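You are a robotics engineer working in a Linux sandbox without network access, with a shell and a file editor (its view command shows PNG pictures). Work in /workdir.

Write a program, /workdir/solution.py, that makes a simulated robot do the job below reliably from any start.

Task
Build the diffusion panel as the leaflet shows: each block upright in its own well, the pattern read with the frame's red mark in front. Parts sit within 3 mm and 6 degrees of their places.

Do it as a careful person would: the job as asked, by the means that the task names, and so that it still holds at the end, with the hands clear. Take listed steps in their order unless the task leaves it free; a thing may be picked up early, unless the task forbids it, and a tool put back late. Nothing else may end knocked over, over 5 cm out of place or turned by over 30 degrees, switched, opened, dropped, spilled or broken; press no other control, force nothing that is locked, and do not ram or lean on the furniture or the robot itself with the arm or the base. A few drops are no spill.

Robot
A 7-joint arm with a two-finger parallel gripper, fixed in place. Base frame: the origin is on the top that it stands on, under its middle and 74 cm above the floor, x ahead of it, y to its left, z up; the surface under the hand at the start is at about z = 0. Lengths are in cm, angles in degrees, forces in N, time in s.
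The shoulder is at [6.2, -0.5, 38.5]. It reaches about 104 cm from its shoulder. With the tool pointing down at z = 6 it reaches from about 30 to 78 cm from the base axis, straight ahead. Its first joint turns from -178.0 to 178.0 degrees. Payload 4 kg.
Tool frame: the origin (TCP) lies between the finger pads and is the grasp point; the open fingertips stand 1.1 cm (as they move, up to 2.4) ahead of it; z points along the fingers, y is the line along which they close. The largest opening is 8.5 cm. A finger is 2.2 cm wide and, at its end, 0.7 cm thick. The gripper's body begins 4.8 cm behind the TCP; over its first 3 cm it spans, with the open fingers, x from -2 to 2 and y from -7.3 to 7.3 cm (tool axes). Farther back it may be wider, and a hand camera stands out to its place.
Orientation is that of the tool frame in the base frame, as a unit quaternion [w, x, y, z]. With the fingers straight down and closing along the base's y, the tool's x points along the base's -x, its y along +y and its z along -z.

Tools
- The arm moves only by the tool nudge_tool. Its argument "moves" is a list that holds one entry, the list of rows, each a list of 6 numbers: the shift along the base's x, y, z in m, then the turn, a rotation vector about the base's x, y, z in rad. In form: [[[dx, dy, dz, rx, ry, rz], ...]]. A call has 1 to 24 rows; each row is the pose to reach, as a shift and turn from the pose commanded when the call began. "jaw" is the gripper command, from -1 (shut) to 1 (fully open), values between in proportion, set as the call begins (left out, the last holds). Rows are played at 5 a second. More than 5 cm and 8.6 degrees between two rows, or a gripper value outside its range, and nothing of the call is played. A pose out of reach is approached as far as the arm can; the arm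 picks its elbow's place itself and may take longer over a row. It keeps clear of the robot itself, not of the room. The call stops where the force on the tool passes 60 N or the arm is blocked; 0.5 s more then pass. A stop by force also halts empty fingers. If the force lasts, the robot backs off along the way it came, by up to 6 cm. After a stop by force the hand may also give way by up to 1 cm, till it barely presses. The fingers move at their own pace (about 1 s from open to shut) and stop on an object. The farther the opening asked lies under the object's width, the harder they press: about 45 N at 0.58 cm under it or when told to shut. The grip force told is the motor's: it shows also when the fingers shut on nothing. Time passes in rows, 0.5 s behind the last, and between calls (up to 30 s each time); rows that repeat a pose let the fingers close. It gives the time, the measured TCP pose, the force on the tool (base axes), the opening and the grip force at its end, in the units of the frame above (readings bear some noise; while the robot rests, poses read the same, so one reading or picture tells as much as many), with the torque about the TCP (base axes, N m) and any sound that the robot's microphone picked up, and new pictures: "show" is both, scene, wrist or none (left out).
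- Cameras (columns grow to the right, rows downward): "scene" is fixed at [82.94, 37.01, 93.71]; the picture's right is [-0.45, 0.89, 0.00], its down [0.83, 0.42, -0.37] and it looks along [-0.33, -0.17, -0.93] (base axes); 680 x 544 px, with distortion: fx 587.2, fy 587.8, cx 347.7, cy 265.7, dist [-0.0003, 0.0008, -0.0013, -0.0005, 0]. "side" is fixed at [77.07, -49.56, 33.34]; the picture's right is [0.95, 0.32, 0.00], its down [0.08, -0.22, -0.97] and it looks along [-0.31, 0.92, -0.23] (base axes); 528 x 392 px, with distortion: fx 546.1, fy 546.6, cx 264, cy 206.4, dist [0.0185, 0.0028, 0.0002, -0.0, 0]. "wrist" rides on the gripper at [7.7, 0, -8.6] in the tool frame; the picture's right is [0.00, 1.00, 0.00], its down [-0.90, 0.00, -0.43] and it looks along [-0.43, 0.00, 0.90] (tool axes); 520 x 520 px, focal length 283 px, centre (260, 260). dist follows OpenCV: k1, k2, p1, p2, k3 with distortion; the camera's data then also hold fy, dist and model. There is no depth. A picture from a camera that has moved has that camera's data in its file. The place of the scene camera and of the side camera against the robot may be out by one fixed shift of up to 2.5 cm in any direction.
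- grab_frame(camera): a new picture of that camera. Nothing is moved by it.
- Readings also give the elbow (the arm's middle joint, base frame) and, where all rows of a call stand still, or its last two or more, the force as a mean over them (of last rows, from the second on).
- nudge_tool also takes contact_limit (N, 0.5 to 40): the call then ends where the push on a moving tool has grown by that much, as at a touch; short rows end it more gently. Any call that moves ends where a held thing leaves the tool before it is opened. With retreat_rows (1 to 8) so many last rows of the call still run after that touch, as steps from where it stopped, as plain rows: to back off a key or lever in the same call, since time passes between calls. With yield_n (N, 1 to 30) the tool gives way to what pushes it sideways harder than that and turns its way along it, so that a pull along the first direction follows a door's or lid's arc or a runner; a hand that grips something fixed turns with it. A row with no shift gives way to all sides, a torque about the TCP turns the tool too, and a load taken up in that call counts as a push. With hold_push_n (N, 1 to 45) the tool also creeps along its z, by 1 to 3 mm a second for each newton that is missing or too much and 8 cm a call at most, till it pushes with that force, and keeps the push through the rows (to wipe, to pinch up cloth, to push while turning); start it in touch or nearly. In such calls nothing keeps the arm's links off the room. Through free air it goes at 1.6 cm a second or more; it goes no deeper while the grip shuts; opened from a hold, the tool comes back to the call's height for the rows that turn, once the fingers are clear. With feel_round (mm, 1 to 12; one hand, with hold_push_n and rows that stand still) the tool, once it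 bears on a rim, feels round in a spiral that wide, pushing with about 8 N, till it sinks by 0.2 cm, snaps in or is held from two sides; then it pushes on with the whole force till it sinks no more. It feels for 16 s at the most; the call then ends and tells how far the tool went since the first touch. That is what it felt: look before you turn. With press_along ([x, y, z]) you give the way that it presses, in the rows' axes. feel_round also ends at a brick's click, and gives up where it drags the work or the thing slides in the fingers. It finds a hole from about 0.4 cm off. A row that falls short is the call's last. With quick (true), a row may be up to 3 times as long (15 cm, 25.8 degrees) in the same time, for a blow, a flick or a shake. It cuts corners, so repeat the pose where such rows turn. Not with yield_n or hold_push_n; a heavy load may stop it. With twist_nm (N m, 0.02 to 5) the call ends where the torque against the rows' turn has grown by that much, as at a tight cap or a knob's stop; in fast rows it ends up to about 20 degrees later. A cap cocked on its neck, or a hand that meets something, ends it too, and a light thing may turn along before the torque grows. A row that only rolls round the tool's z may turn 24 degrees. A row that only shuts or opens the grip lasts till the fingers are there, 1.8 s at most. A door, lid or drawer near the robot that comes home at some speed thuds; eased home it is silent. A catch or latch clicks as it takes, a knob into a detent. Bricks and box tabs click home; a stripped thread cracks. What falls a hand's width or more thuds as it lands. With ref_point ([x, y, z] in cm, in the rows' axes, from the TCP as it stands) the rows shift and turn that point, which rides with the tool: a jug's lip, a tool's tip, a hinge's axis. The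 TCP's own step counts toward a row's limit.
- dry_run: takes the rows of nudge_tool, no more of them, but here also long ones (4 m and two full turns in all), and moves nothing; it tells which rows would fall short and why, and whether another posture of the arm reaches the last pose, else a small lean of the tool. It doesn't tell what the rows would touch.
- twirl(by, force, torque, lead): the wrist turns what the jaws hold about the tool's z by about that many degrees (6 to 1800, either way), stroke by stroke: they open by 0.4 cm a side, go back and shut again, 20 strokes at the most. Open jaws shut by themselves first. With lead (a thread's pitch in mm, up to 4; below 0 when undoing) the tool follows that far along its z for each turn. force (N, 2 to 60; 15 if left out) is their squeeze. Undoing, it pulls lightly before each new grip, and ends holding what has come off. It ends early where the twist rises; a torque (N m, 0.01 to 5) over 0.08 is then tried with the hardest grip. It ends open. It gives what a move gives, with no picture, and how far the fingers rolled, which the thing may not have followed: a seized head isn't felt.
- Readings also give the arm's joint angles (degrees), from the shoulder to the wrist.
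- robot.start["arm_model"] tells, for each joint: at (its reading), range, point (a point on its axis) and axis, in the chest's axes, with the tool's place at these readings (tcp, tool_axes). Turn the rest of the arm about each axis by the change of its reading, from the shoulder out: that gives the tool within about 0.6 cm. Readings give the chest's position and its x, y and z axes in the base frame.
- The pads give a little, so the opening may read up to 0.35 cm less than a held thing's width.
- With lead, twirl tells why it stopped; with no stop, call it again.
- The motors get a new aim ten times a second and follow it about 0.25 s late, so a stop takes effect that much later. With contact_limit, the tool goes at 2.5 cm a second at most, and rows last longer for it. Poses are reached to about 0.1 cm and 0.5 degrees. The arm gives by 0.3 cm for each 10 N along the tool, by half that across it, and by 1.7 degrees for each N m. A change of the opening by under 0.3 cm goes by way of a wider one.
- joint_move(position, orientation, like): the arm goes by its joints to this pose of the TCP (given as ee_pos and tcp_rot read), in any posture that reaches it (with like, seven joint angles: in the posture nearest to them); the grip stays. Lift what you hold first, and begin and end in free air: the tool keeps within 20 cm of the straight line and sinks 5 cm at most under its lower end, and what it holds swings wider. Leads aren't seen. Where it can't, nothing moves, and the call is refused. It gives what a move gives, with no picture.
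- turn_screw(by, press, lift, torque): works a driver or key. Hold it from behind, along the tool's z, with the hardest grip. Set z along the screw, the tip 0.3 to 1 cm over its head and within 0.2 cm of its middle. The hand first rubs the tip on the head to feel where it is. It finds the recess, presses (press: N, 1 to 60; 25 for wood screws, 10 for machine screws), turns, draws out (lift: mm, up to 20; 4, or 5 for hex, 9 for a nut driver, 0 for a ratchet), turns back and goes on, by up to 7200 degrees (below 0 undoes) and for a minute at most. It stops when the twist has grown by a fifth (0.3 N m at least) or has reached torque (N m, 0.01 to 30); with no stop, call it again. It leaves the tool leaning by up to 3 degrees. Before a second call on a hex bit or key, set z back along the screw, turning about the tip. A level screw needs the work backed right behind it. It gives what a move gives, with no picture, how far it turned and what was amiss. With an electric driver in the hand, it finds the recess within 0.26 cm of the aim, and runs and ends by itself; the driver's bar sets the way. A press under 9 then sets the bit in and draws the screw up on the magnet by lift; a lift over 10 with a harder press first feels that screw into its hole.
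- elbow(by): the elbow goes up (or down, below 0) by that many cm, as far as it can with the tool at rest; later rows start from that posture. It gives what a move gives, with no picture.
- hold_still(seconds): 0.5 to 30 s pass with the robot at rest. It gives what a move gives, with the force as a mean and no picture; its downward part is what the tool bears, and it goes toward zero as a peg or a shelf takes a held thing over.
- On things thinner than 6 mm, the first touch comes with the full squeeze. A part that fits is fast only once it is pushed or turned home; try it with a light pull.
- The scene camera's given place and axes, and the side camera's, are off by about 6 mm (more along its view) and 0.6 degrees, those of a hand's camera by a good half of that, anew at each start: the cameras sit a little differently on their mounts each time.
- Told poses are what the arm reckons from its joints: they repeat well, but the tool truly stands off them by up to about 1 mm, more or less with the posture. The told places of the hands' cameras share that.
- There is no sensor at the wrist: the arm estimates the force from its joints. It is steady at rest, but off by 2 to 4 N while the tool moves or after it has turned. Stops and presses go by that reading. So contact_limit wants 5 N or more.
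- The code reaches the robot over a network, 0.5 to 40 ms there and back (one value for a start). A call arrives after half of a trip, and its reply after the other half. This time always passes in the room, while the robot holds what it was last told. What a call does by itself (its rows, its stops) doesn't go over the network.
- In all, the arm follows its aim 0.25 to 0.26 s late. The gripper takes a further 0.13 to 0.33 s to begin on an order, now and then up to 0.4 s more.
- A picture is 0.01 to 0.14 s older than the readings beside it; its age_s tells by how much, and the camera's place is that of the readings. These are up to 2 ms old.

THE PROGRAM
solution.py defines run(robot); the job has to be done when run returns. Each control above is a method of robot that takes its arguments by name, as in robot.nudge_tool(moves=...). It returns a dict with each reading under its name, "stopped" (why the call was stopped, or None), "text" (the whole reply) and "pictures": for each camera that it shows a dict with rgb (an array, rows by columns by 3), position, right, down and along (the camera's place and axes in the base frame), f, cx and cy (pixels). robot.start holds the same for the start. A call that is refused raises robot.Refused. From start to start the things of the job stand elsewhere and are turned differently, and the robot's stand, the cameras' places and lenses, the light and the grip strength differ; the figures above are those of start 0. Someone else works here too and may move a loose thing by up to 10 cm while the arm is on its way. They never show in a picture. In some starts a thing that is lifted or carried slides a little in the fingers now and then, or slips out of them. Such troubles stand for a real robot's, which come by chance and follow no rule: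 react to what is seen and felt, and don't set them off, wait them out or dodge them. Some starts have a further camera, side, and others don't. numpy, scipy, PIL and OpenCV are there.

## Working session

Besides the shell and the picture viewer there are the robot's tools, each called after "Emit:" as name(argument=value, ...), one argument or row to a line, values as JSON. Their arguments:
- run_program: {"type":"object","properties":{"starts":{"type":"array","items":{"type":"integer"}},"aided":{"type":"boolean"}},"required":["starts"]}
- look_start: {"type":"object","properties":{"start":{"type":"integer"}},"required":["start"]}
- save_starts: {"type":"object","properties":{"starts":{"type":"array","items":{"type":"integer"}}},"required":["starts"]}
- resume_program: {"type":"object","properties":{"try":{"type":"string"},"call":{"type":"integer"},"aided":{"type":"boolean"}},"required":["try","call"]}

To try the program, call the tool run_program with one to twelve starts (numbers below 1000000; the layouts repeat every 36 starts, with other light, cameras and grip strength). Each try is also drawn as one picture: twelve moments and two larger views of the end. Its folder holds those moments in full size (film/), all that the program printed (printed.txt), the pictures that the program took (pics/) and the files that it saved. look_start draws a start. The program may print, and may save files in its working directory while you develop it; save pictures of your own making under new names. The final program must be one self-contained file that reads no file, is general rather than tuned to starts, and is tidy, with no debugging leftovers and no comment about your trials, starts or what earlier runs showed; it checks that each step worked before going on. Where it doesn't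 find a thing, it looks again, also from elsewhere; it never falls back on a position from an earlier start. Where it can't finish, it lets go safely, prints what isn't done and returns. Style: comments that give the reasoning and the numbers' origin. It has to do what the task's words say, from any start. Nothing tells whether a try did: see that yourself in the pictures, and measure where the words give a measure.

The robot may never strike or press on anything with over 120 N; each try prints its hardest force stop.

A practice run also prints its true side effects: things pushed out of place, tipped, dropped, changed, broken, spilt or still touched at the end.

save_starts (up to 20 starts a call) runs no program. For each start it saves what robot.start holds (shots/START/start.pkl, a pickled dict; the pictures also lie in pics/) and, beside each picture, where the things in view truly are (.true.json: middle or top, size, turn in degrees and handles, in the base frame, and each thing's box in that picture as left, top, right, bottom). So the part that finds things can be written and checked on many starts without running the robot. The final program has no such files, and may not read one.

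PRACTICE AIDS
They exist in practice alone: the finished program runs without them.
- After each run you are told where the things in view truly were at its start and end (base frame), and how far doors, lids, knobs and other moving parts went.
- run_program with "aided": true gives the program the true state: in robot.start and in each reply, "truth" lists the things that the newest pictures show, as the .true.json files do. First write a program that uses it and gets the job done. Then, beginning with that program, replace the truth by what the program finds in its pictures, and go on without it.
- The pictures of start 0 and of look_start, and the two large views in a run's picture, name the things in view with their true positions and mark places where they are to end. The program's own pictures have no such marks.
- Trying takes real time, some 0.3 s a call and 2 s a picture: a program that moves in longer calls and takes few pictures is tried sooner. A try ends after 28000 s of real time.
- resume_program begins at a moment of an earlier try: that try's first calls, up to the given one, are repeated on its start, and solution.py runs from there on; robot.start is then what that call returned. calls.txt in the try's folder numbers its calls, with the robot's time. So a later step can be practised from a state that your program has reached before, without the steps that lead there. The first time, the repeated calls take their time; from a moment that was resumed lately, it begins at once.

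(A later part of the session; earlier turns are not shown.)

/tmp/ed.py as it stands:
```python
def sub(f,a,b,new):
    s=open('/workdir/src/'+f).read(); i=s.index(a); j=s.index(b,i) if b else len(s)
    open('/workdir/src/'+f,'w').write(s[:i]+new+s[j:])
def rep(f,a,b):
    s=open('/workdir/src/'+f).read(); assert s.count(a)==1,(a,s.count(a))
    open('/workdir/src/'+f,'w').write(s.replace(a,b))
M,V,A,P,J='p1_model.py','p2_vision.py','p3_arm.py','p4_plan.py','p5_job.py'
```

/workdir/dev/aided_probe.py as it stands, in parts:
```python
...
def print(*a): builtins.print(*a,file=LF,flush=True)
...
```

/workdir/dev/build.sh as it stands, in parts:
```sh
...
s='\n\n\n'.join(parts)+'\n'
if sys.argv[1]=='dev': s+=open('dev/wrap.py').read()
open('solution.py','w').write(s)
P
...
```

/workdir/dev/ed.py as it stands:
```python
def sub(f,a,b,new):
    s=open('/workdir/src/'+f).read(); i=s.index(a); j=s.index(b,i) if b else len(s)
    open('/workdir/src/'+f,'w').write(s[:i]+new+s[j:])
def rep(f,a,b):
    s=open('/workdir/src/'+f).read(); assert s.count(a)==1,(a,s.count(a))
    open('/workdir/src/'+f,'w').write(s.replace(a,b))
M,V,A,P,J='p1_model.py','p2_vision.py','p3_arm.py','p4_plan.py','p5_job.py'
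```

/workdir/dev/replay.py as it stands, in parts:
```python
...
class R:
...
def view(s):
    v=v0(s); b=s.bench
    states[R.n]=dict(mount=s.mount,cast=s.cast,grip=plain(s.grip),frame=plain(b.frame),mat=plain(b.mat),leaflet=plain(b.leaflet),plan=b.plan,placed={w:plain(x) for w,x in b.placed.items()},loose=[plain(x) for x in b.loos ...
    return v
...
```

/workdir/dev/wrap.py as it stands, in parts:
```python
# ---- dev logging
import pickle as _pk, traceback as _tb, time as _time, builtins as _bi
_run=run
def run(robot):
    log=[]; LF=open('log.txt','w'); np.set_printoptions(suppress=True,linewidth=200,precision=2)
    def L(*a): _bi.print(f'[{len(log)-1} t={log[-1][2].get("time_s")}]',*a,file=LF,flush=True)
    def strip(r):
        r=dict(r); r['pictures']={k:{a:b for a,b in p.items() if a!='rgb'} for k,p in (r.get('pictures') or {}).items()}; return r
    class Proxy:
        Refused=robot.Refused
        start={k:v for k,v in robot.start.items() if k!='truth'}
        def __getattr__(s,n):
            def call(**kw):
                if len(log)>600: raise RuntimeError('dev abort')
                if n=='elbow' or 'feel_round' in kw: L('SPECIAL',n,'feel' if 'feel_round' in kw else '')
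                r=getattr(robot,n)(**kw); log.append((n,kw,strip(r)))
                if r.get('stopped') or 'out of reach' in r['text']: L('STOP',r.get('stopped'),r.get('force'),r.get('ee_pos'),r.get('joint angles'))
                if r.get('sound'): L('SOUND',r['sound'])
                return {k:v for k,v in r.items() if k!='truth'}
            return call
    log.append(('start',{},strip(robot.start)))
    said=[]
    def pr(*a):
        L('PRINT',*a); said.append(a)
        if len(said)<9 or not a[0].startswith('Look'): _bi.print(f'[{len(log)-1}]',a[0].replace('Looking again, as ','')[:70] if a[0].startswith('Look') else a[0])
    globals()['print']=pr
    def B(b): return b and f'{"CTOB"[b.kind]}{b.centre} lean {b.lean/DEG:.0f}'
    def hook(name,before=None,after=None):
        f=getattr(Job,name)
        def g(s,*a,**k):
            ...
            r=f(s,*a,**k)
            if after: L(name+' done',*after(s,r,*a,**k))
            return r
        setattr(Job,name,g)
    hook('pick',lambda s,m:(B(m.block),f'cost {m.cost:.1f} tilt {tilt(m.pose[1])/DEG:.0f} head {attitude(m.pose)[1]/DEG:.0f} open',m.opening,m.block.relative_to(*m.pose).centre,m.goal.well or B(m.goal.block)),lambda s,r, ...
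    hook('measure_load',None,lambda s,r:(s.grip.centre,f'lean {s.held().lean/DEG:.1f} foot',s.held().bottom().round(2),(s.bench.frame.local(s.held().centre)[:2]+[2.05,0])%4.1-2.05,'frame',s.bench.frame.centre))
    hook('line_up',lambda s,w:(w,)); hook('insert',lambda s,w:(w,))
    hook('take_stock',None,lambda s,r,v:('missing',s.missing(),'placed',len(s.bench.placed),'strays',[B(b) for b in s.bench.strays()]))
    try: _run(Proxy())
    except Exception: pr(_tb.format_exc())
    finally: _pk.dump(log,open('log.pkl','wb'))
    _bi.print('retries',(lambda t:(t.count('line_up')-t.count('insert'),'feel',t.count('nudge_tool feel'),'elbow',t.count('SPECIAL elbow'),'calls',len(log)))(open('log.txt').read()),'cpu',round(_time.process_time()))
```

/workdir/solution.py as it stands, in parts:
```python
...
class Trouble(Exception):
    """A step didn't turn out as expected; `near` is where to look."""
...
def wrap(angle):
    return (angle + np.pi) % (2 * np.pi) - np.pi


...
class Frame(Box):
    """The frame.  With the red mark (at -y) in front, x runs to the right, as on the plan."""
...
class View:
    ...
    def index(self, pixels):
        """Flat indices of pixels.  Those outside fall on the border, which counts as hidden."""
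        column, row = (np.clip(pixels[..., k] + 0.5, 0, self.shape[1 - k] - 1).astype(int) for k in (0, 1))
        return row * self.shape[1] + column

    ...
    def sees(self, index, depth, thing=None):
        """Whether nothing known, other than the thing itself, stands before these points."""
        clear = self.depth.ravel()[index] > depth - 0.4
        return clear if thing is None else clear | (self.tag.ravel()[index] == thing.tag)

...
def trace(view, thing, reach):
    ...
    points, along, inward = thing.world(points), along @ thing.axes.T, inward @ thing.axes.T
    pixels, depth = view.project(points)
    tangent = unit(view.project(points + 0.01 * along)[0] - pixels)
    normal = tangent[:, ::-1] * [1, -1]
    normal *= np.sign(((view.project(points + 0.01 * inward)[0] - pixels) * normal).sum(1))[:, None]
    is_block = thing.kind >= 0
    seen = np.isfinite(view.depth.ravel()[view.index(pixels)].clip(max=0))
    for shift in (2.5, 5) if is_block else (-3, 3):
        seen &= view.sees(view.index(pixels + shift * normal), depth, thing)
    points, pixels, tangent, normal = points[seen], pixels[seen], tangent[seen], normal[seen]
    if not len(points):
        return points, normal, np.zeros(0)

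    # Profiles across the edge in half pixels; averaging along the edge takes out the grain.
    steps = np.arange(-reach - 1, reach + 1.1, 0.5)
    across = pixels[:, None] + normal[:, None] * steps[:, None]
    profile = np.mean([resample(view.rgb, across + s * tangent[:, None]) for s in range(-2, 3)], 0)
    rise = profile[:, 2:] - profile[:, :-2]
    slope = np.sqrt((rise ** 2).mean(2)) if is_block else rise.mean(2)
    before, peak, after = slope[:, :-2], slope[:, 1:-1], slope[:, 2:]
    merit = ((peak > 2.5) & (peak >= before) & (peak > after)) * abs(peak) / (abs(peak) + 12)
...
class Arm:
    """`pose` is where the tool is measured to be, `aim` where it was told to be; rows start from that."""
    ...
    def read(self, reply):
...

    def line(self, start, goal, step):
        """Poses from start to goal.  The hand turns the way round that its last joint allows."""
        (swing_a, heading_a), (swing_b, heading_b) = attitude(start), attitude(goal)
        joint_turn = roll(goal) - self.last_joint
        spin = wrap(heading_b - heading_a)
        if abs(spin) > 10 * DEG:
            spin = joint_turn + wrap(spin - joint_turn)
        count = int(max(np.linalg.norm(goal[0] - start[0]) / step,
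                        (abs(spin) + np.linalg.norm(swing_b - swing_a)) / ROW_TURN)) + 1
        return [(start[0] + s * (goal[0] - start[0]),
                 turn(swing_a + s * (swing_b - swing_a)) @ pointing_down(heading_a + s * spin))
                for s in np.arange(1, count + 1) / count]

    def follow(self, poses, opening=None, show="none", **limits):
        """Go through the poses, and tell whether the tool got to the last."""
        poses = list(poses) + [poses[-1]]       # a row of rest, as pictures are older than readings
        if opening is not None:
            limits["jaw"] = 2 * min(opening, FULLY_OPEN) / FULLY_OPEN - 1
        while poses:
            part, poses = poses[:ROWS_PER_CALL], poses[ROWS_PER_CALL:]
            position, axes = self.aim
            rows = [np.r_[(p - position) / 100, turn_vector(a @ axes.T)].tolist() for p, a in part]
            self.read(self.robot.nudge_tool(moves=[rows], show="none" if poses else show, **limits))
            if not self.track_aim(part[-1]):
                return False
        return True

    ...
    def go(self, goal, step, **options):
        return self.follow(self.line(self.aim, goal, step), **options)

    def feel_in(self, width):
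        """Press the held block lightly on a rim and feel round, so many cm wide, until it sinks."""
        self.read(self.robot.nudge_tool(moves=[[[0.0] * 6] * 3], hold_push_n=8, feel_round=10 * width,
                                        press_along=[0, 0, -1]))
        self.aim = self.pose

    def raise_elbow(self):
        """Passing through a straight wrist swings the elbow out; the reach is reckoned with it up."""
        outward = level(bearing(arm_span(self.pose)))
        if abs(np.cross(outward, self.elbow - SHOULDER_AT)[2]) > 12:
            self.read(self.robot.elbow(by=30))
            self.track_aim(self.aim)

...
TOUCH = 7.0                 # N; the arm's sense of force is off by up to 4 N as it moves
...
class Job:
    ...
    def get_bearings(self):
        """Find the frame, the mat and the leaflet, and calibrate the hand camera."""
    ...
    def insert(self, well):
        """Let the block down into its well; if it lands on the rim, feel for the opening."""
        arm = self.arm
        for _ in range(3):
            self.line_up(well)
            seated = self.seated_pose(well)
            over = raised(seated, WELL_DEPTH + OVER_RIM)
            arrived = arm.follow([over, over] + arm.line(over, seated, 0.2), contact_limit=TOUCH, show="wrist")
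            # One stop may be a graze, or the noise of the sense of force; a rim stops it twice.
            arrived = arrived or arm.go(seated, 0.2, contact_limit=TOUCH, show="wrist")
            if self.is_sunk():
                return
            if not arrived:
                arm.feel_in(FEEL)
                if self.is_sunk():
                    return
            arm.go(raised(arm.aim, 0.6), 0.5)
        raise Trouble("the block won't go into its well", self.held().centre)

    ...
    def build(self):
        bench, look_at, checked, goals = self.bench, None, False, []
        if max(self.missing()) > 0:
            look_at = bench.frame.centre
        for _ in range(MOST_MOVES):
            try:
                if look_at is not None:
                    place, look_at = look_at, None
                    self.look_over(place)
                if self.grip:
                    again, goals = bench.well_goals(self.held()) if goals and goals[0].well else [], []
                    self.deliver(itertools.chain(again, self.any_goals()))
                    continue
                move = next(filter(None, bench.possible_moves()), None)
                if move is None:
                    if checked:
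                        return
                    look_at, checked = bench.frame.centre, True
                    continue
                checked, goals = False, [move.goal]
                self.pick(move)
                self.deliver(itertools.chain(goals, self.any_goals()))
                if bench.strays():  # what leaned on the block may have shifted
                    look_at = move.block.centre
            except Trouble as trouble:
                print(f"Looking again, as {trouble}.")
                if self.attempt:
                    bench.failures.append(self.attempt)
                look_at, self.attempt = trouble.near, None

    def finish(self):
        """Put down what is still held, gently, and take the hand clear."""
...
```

View /workdir/dev/a.png

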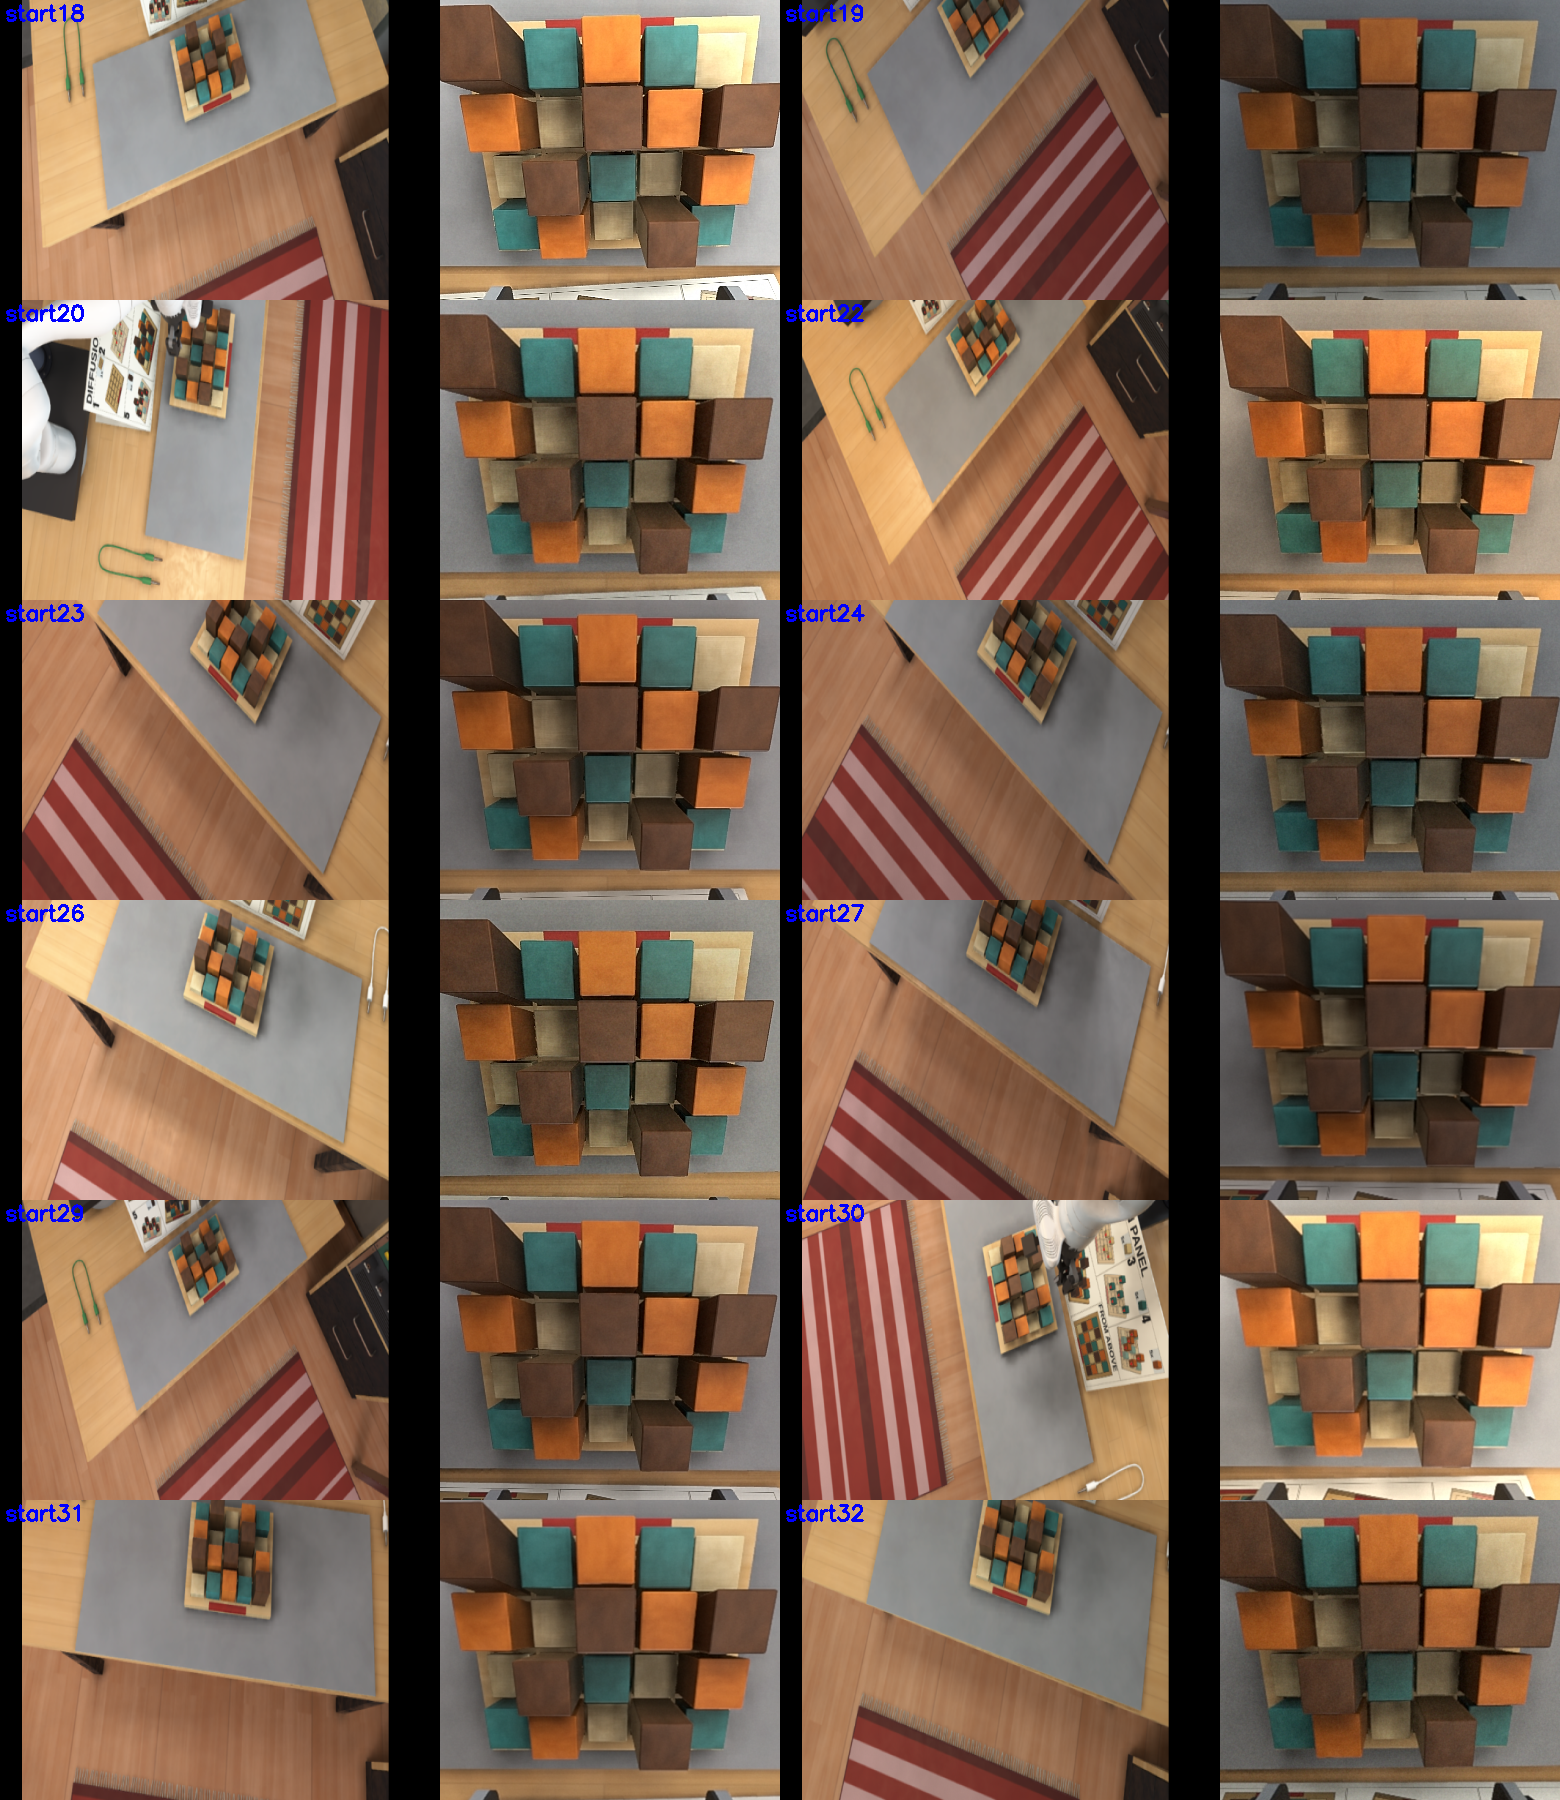

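```bash
cd /workdir && cat dev/t1.py dev/t8.py dev/t7.py; timeout 500 python3 dev/replay.py 014_start18 110 | tail -3
```

```text
exec(open('/workdir/dev/common.py').read())
ims=[]
for spec in sys.argv[1:]:
    n,i=spec.split(':'); i=int(i); r=Run(n)
    j=r.job(min(k for k in r.states if k>i)); v=r.view(i,j)
    ims.append(draw(v,[j.grip.carried(*v.tool)]+[Box(j.bench.frame.world(Frame.mouth(w)),j.bench.frame.axes,(1.85,1.85,0)) for w in Frame.wells],1))
    print(j.mount, j.bench.frame.centre)
sheet(ims)
exec(open('/workdir/dev/common.py').read())
ims=[]
for spec in sys.argv[1:]:
    n,i=spec.split(':'); i=int(i); r=Run(n)
    k0=max(k for k in r.states if k<i and not r.states[k]['grip']); k1=min(k for k in r.states if k>k0)
    v=r.view(i); b=r.job(k1).grip.carried(*v.tool); b=fit(b,[v],np.array([0,.1,.5,0,0,.005]),axes=v.tool[1])
    im=draw(v,[],2.5); p,nn,o=trace(v,b,2); u=(v.project(p)[0]+.5)*2.5
    for q,oo in zip(u,o): cv2.circle(im,tuple(q.astype(int).tolist()),2,(0,255,0) if abs(oo)<.9 else (255,0,255),-1)
    ims.append(im[450:1100,350:950]); print(credit(b,[v]),match(b,b.centre[None],b.axes[None],[v],.4))
sheet(ims)
# find_held over all measure_load pictures, chained from the pick
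exec(open('/workdir/dev/common.py').read())
for n in sys.argv[1:]:
    r=Run(n); g=None; N=[0,0]
    for k,s in r.states.items():
        if s['by']!='measure_load':
            if not s['grip']: g=None
            continue
        j=r.job(k); g=g or j.grip; v=r.view(k,j); b=find_held(v,g.carried(*v.tool)); N[b is None]+=1
        if b is None: print(k,end='? ')
        else:
            g2=b.relative_to(*v.tool); d=g2.centre-g.centre
            if abs(d[0])>0.04 or abs(d[2])>0.17: print('\n',n,k,'CTOB'[g.kind],d,round(angle_between(g.axes,g2.axes)/DEG,1))
            g=g2
    print('\n',n,N)Traceback (most recent call last):
  File "/workdir/dev/replay.py", line 4, in <module>
    src=open(run+'/solution.py').read().split('# ---- dev logging')[0]
        ~~~~^^^^^^^^^^^^^^^^^^^^
FileNotFoundError: [Errno 2] No such file or directory: '014_start18/solution.py'
```

```bash
cd /workdir && cat dev/replay.py; timeout 500 python3 dev/replay.py runs/014_start18 110 | tail -3; python3 dev/t8.py 014_start18:86 014_start18:88 014_start18:104
```

```text
# usage: python3 dev/replay.py RUN [lastcall] : replays the run's own solution.py against its log, stores the job's state before each picture is used
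import sys,pickle,json,cv2,numpy as np,os
run=sys.argv[1]; last=int(sys.argv[2]) if len(sys.argv)>2 else 10**6
src=open(run+'/solution.py').read().split('# ---- dev logging')[0]
exec(src); _run=globals()['run']; run=sys.argv[1]
log=pickle.load(open(run+'/log.pkl','rb'))
import glob
def picmap(d,log):
    out={}
    for k in ('wrist','scene','side'):
        fs=sorted(glob.glob(f'{d}/pics/*_{k}.png'),key=lambda f:int(f.split('/')[-1].split('_')[0]))
        out.update({(i,k):f for i,f in zip([i for i,l in enumerate(log) if k in l[2]['pictures']],fs)})
    return out
PM=picmap(run,log)
def reply(i):
    r=dict(log[i][2]); r['pictures']={k:dict(p,rgb=cv2.imread(PM[i,k])[:,:,::-1]) for k,p in r['pictures'].items()}; return r
class End(BaseException): pass
class R:
    Refused=KeyError; start=reply(0); n=0
    def __getattr__(s,name):
        def call(**k):
            R.n+=1
            if R.n>=min(len(log),last): raise End
            if 'moves' in k and np.abs(np.array(k['moves'][0][-1])-log[R.n][1]['moves'][0][-1]).max()>2e-3: print('diverged',R.n); raise End
            return reply(R.n)
        return call
states={}
def plain(b): return b and (type(b).__name__,b.kind,b.centre,b.axes,b.half,b.tag)
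v0=Job.view
def view(s):
    v=v0(s); b=s.bench
    states[R.n]=dict(mount=s.mount,cast=s.cast,grip=plain(s.grip),frame=plain(b.frame),mat=plain(b.mat),leaflet=plain(b.leaflet),plan=b.plan,placed={w:plain(x) for w,x in b.placed.items()},loose=[plain(x) for x in b.loose],failures=list(b.failures),by=sys._getframe(1).f_code.co_name)
    return v
Job.view=view
try: _run(R())
except End: pass
pickle.dump(states,open(run+'/states.pkl','wb')); print(run,len(states),R.n)
Looking again, as the frame isn't where it was.
runs/014_start18 72 110
0.9833333333333333 (array([0.97]), array([0.9]))
0.9666666666666667 (array([0.97]), array([0.9]))
0.9333333333333333 (array([0.97]), array([0.9]))
```

View /workdir/dev/a.png

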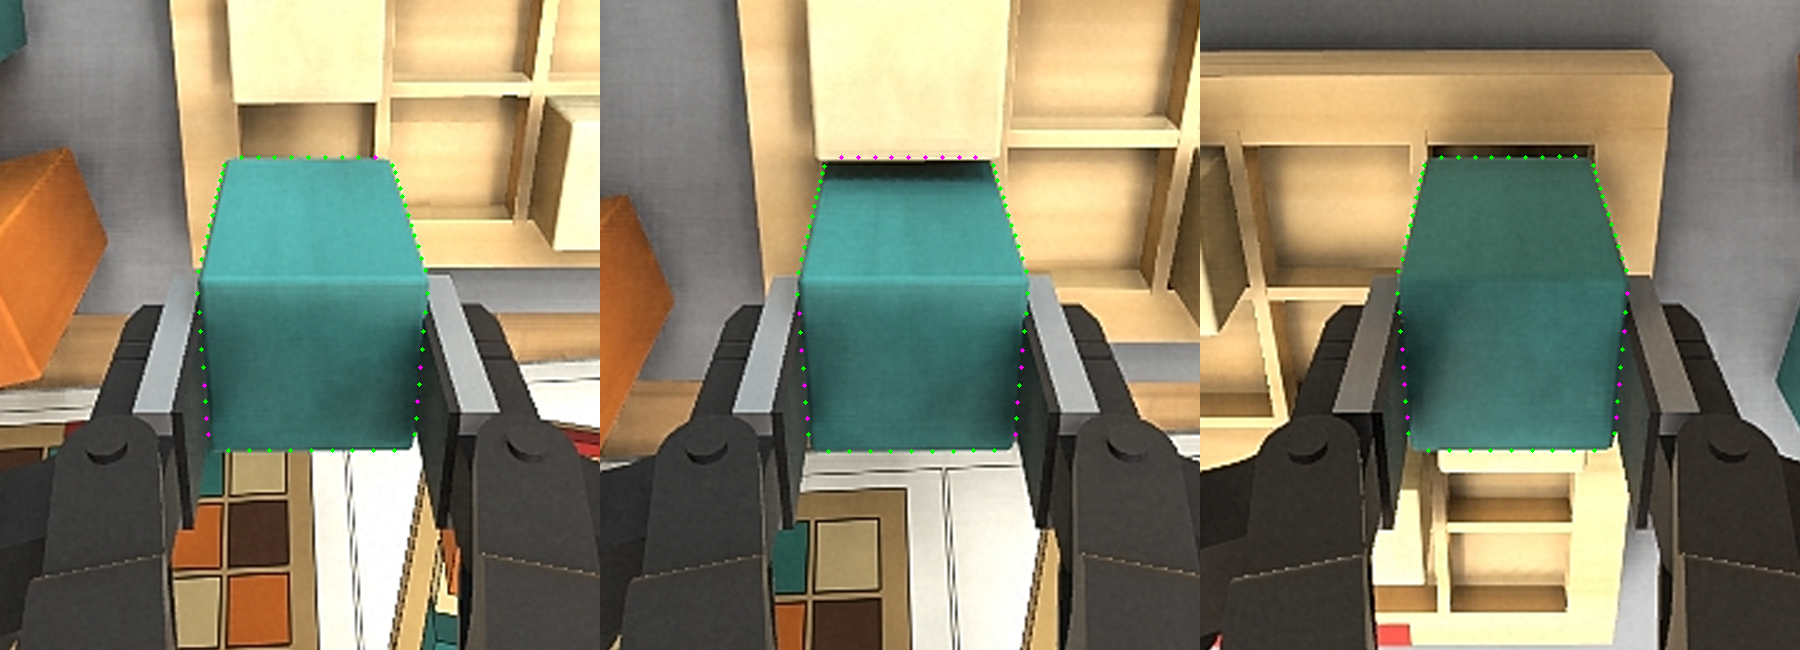

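```bash
cd /workdir && python3 - <<'E'
exec(open('dev/ed.py').read())
rep(V,'''        seen &= view.sees(view.index(pixels + shift * normal), depth, thing)
''','''        seen &= view.sees(view.index(pixels + shift * normal), depth, thing)
    # Right beside a nearer block, the edge that shows may be that block's.
    outside = view.index(pixels - 2 * normal)
    seen &= view.sees(outside, depth, thing) | (view.kind.ravel()[outside] < 0)
''')
rep(J,'''            # One stop may be a graze, or the noise of the sense of force; a rim stops it twice.
            arrived = arrived or arm.go(seated, 0.2, contact_limit=TOUCH, show="wrist")''','''            # If only the foot's rounded edge has caught the rim, a slightly firmer push guides it in.
            arrived = arrived or arm.go(seated, 0.2, contact_limit=2 * TOUCH, show="wrist")''')
rep(A,'''    def line(self, start, goal, step):''','''    def order(self, control, **arguments):
        try:
            self.read(control(**arguments))
        except self.robot.Refused as refusal:
            raise Trouble(f"the robot refused a move ({refusal})") from refusal

    def line(self, start, goal, step):''')
rep(A,'''self.read(self.robot.nudge_tool(moves=[rows], show="none" if poses else show, **limits))''','''self.order(self.robot.nudge_tool, moves=[rows], show="none" if poses else show, **limits)''')
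rep(A,'''        self.read(self.robot.nudge_tool(moves=[[[0.0] * 6] * 3], hold_push_n=8, feel_round=10 * width,
                                        press_along=[0, 0, -1]))''','''        self.order(self.robot.nudge_tool, moves=[[[0.0] * 6] * 3], hold_push_n=8, feel_round=10 * width,
                   press_along=[0, 0, -1])''')
rep(A,"self.read(self.robot.elbow(by=30))","self.order(self.robot.elbow, by=30)")
rep(J,"                look_at, self.attempt = trouble.near, None\n","                look_at = self.arm.pose[0] if trouble.near is None else trouble.near\n                self.attempt = None\n")
rep(J,"            arrived = arm.follow([over, over] + arm.line(over, seated, 0.2), contact_limit=TOUCH, show=\"wrist\")",
"            way = arm.line(arm.aim, over, 0.5) + [over] + arm.line(over, seated, 0.2)\n            arrived = arm.follow(way, contact_limit=TOUCH, show=\"wrist\")")
sub(J,"def run(robot):",None,'''def run(robot):
    job = Job(robot)
    try:
        for _ in range(3):
            try:
                job.get_bearings()
                job.build()
                break
            except Trouble as trouble:
                print(f"Starting over, as {trouble}.")
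    except Exception as error:      # whatever it is, the hand still has to let go safely
        print(f"Giving up, after {error!r}.")
    job.finish()
    empty = [well for well in Frame.wells if well not in job.bench.placed]
    if empty:
        print(f"Not done: no block in the wells {empty} (row from the back, column from the left).")
    else:
        print("The panel is built.")
''')
s=open('dev/wrap.py').read()
s=s.replace("if len(log)>600: raise RuntimeError('dev abort')","if len(log)>(900 if STRESS else 600): raise SystemExit('dev abort')")
s=s.replace("    except Exception: pr(_tb.format_exc())","    except BaseException: pr(_tb.format_exc()[-300:])")
s=s.replace("        L('PRINT',*a); said.append(a)","        L('PRINT',*a); said.append(a)\n        if a[0].startswith('Giving'): L(_tb.format_exc())\n        if STRESS and 'has left' in a[0]: return said.pop()")
s=s.replace("    try: _run(Proxy())",'''    if STRESS:
        rng=np.random.default_rng(int(robot.start['pictures']['wrist']['rgb'].sum())); f0=Arm.follow; left=[6]
        def follow(s,poses,opening=None,show='none',**lim):
            poses=list(poses); job=_sys._getframe(1).f_locals.get('self')
            if _sys._getframe(1).f_code.co_name=='travel' and job.grip and show=='wrist' and len(poses)>5 and left[0] and rng.random()<STRESS:
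                left[0]-=1; k=rng.integers(1,max(2,min(len(poses)-1,10))); w=s.opening
                if f0(s,poses[:k]):
                    f0(s,poses[k:k+4],w+0.7); f0(s,[s.aim],0); L('DROP',s.pose[0]); s.stopped='dropped'
                return False
            return f0(s,poses,opening,show,**lim)
        Arm.follow=follow
    try: _run(Proxy())''')
s=s.replace("import pickle as _pk,","STRESS=0\nimport sys as _sys, pickle as _pk,").replace("'calls',len(log))","'drops',t.count('DROP'),'calls',len(log))")
open('dev/wrap.py','w').write(s)
s=open('dev/build.sh').read()
s=s.replace("open('solution.py','w')","if sys.argv[1]=='stress': s+=open('dev/wrap.py').read().replace('STRESS=0','STRESS=0.2')\nopen('solution.py','w')")
open('dev/build.sh','w').write(s)
s=open('dev/replay.py').read()
s=s.replace("try: _run(R())","""full=open(run+'/solution.py').read()
if 'STRESS=0.' in full:
    import textwrap; STRESS=float(full.split('STRESS=')[1].split()[0]); _sys=sys; robot=R(); L=lambda *a:0
    exec(textwrap.dedent(full[full.index('    if STRESS:\\n'):full.index('    try: _run(Proxy())')]))
try: _run(R())""")
open('dev/replay.py','w').write(s)
E
python3 dev/t7.py 014_start18 010_start35 010_start9 | cut -c1-200; python3 dev/t9.py 010_start35 010_start28 | cut -c1-200; bash dev/build.sh stress
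```

```text
 014_start18 [26, 0]

 010_start35 341 O [-0.21  0.    0.38] 2.2

 010_start35 457 B [ 0.   -0.01  0.24] 0.0

 010_start35 [152, 0]

 010_start9 200 C [ 0.37 -0.05 -0.32] 5.2

 010_start9 [155, 0]
010_start35 2 9 9s [0, 0, 0, 0] 0 0 [] 
010_start35 13 5 1s [0, 0, 1, 0] 0 0 [] [([53.6, -3.9, 4.4], 0, 'T[52.35  2.02  3.35] l0')]
010_start35 18 7 1s [0, 0, 0, 0] 0 0 [] 
010_start35 139 5 1s [0, 0, 0, 0] 7 7 [] 
010_start35 210 5 0s [0, 0, 0, 0] 9 9 [] 
010_start35 246 5 0s [0, 0, 0, 0] 9 9 [] 
010_start35 336 5 0s [0, 0, 0, 0] 12 12 [] 
010_start35 353 5 1s [0, 0, 0, 0] 13 13 [] 
010_start35 365 5 1s [0, 0, 0, 0] 13 13 [] 
010_start35 451 5 0s [0, 0, 0, 0] 17 17 [] 
010_start35 493 5 1s [0, 0, 0, 0] 20 20 [] 
010_start28 2 9 7s [0, 0, 0, 0] 0 0 [] 
010_start28 14 5 1s [0, 0, 0, 0] 0 0 [] 
010_start28 60 5 1s [0, 0, 0, 0] 2 2 [] 
010_start28 186 5 0s [0, 0, 0, 0] 9 9 [] 
010_start28 222 5 1s [0, 0, 0, 0] 8 9 [] 
010_start28 244 5 0s [0, 0, 0, 0] 8 8 [] 
010_start28 260 5 1s [0, 0, 0, 0] 5 7 [] 
010_start28 280 5 1s [0, 0, 0, 0] 5 6 [] 
010_start28 475 5 1s [0, 0, 0, 0] 20 20 [] 
```

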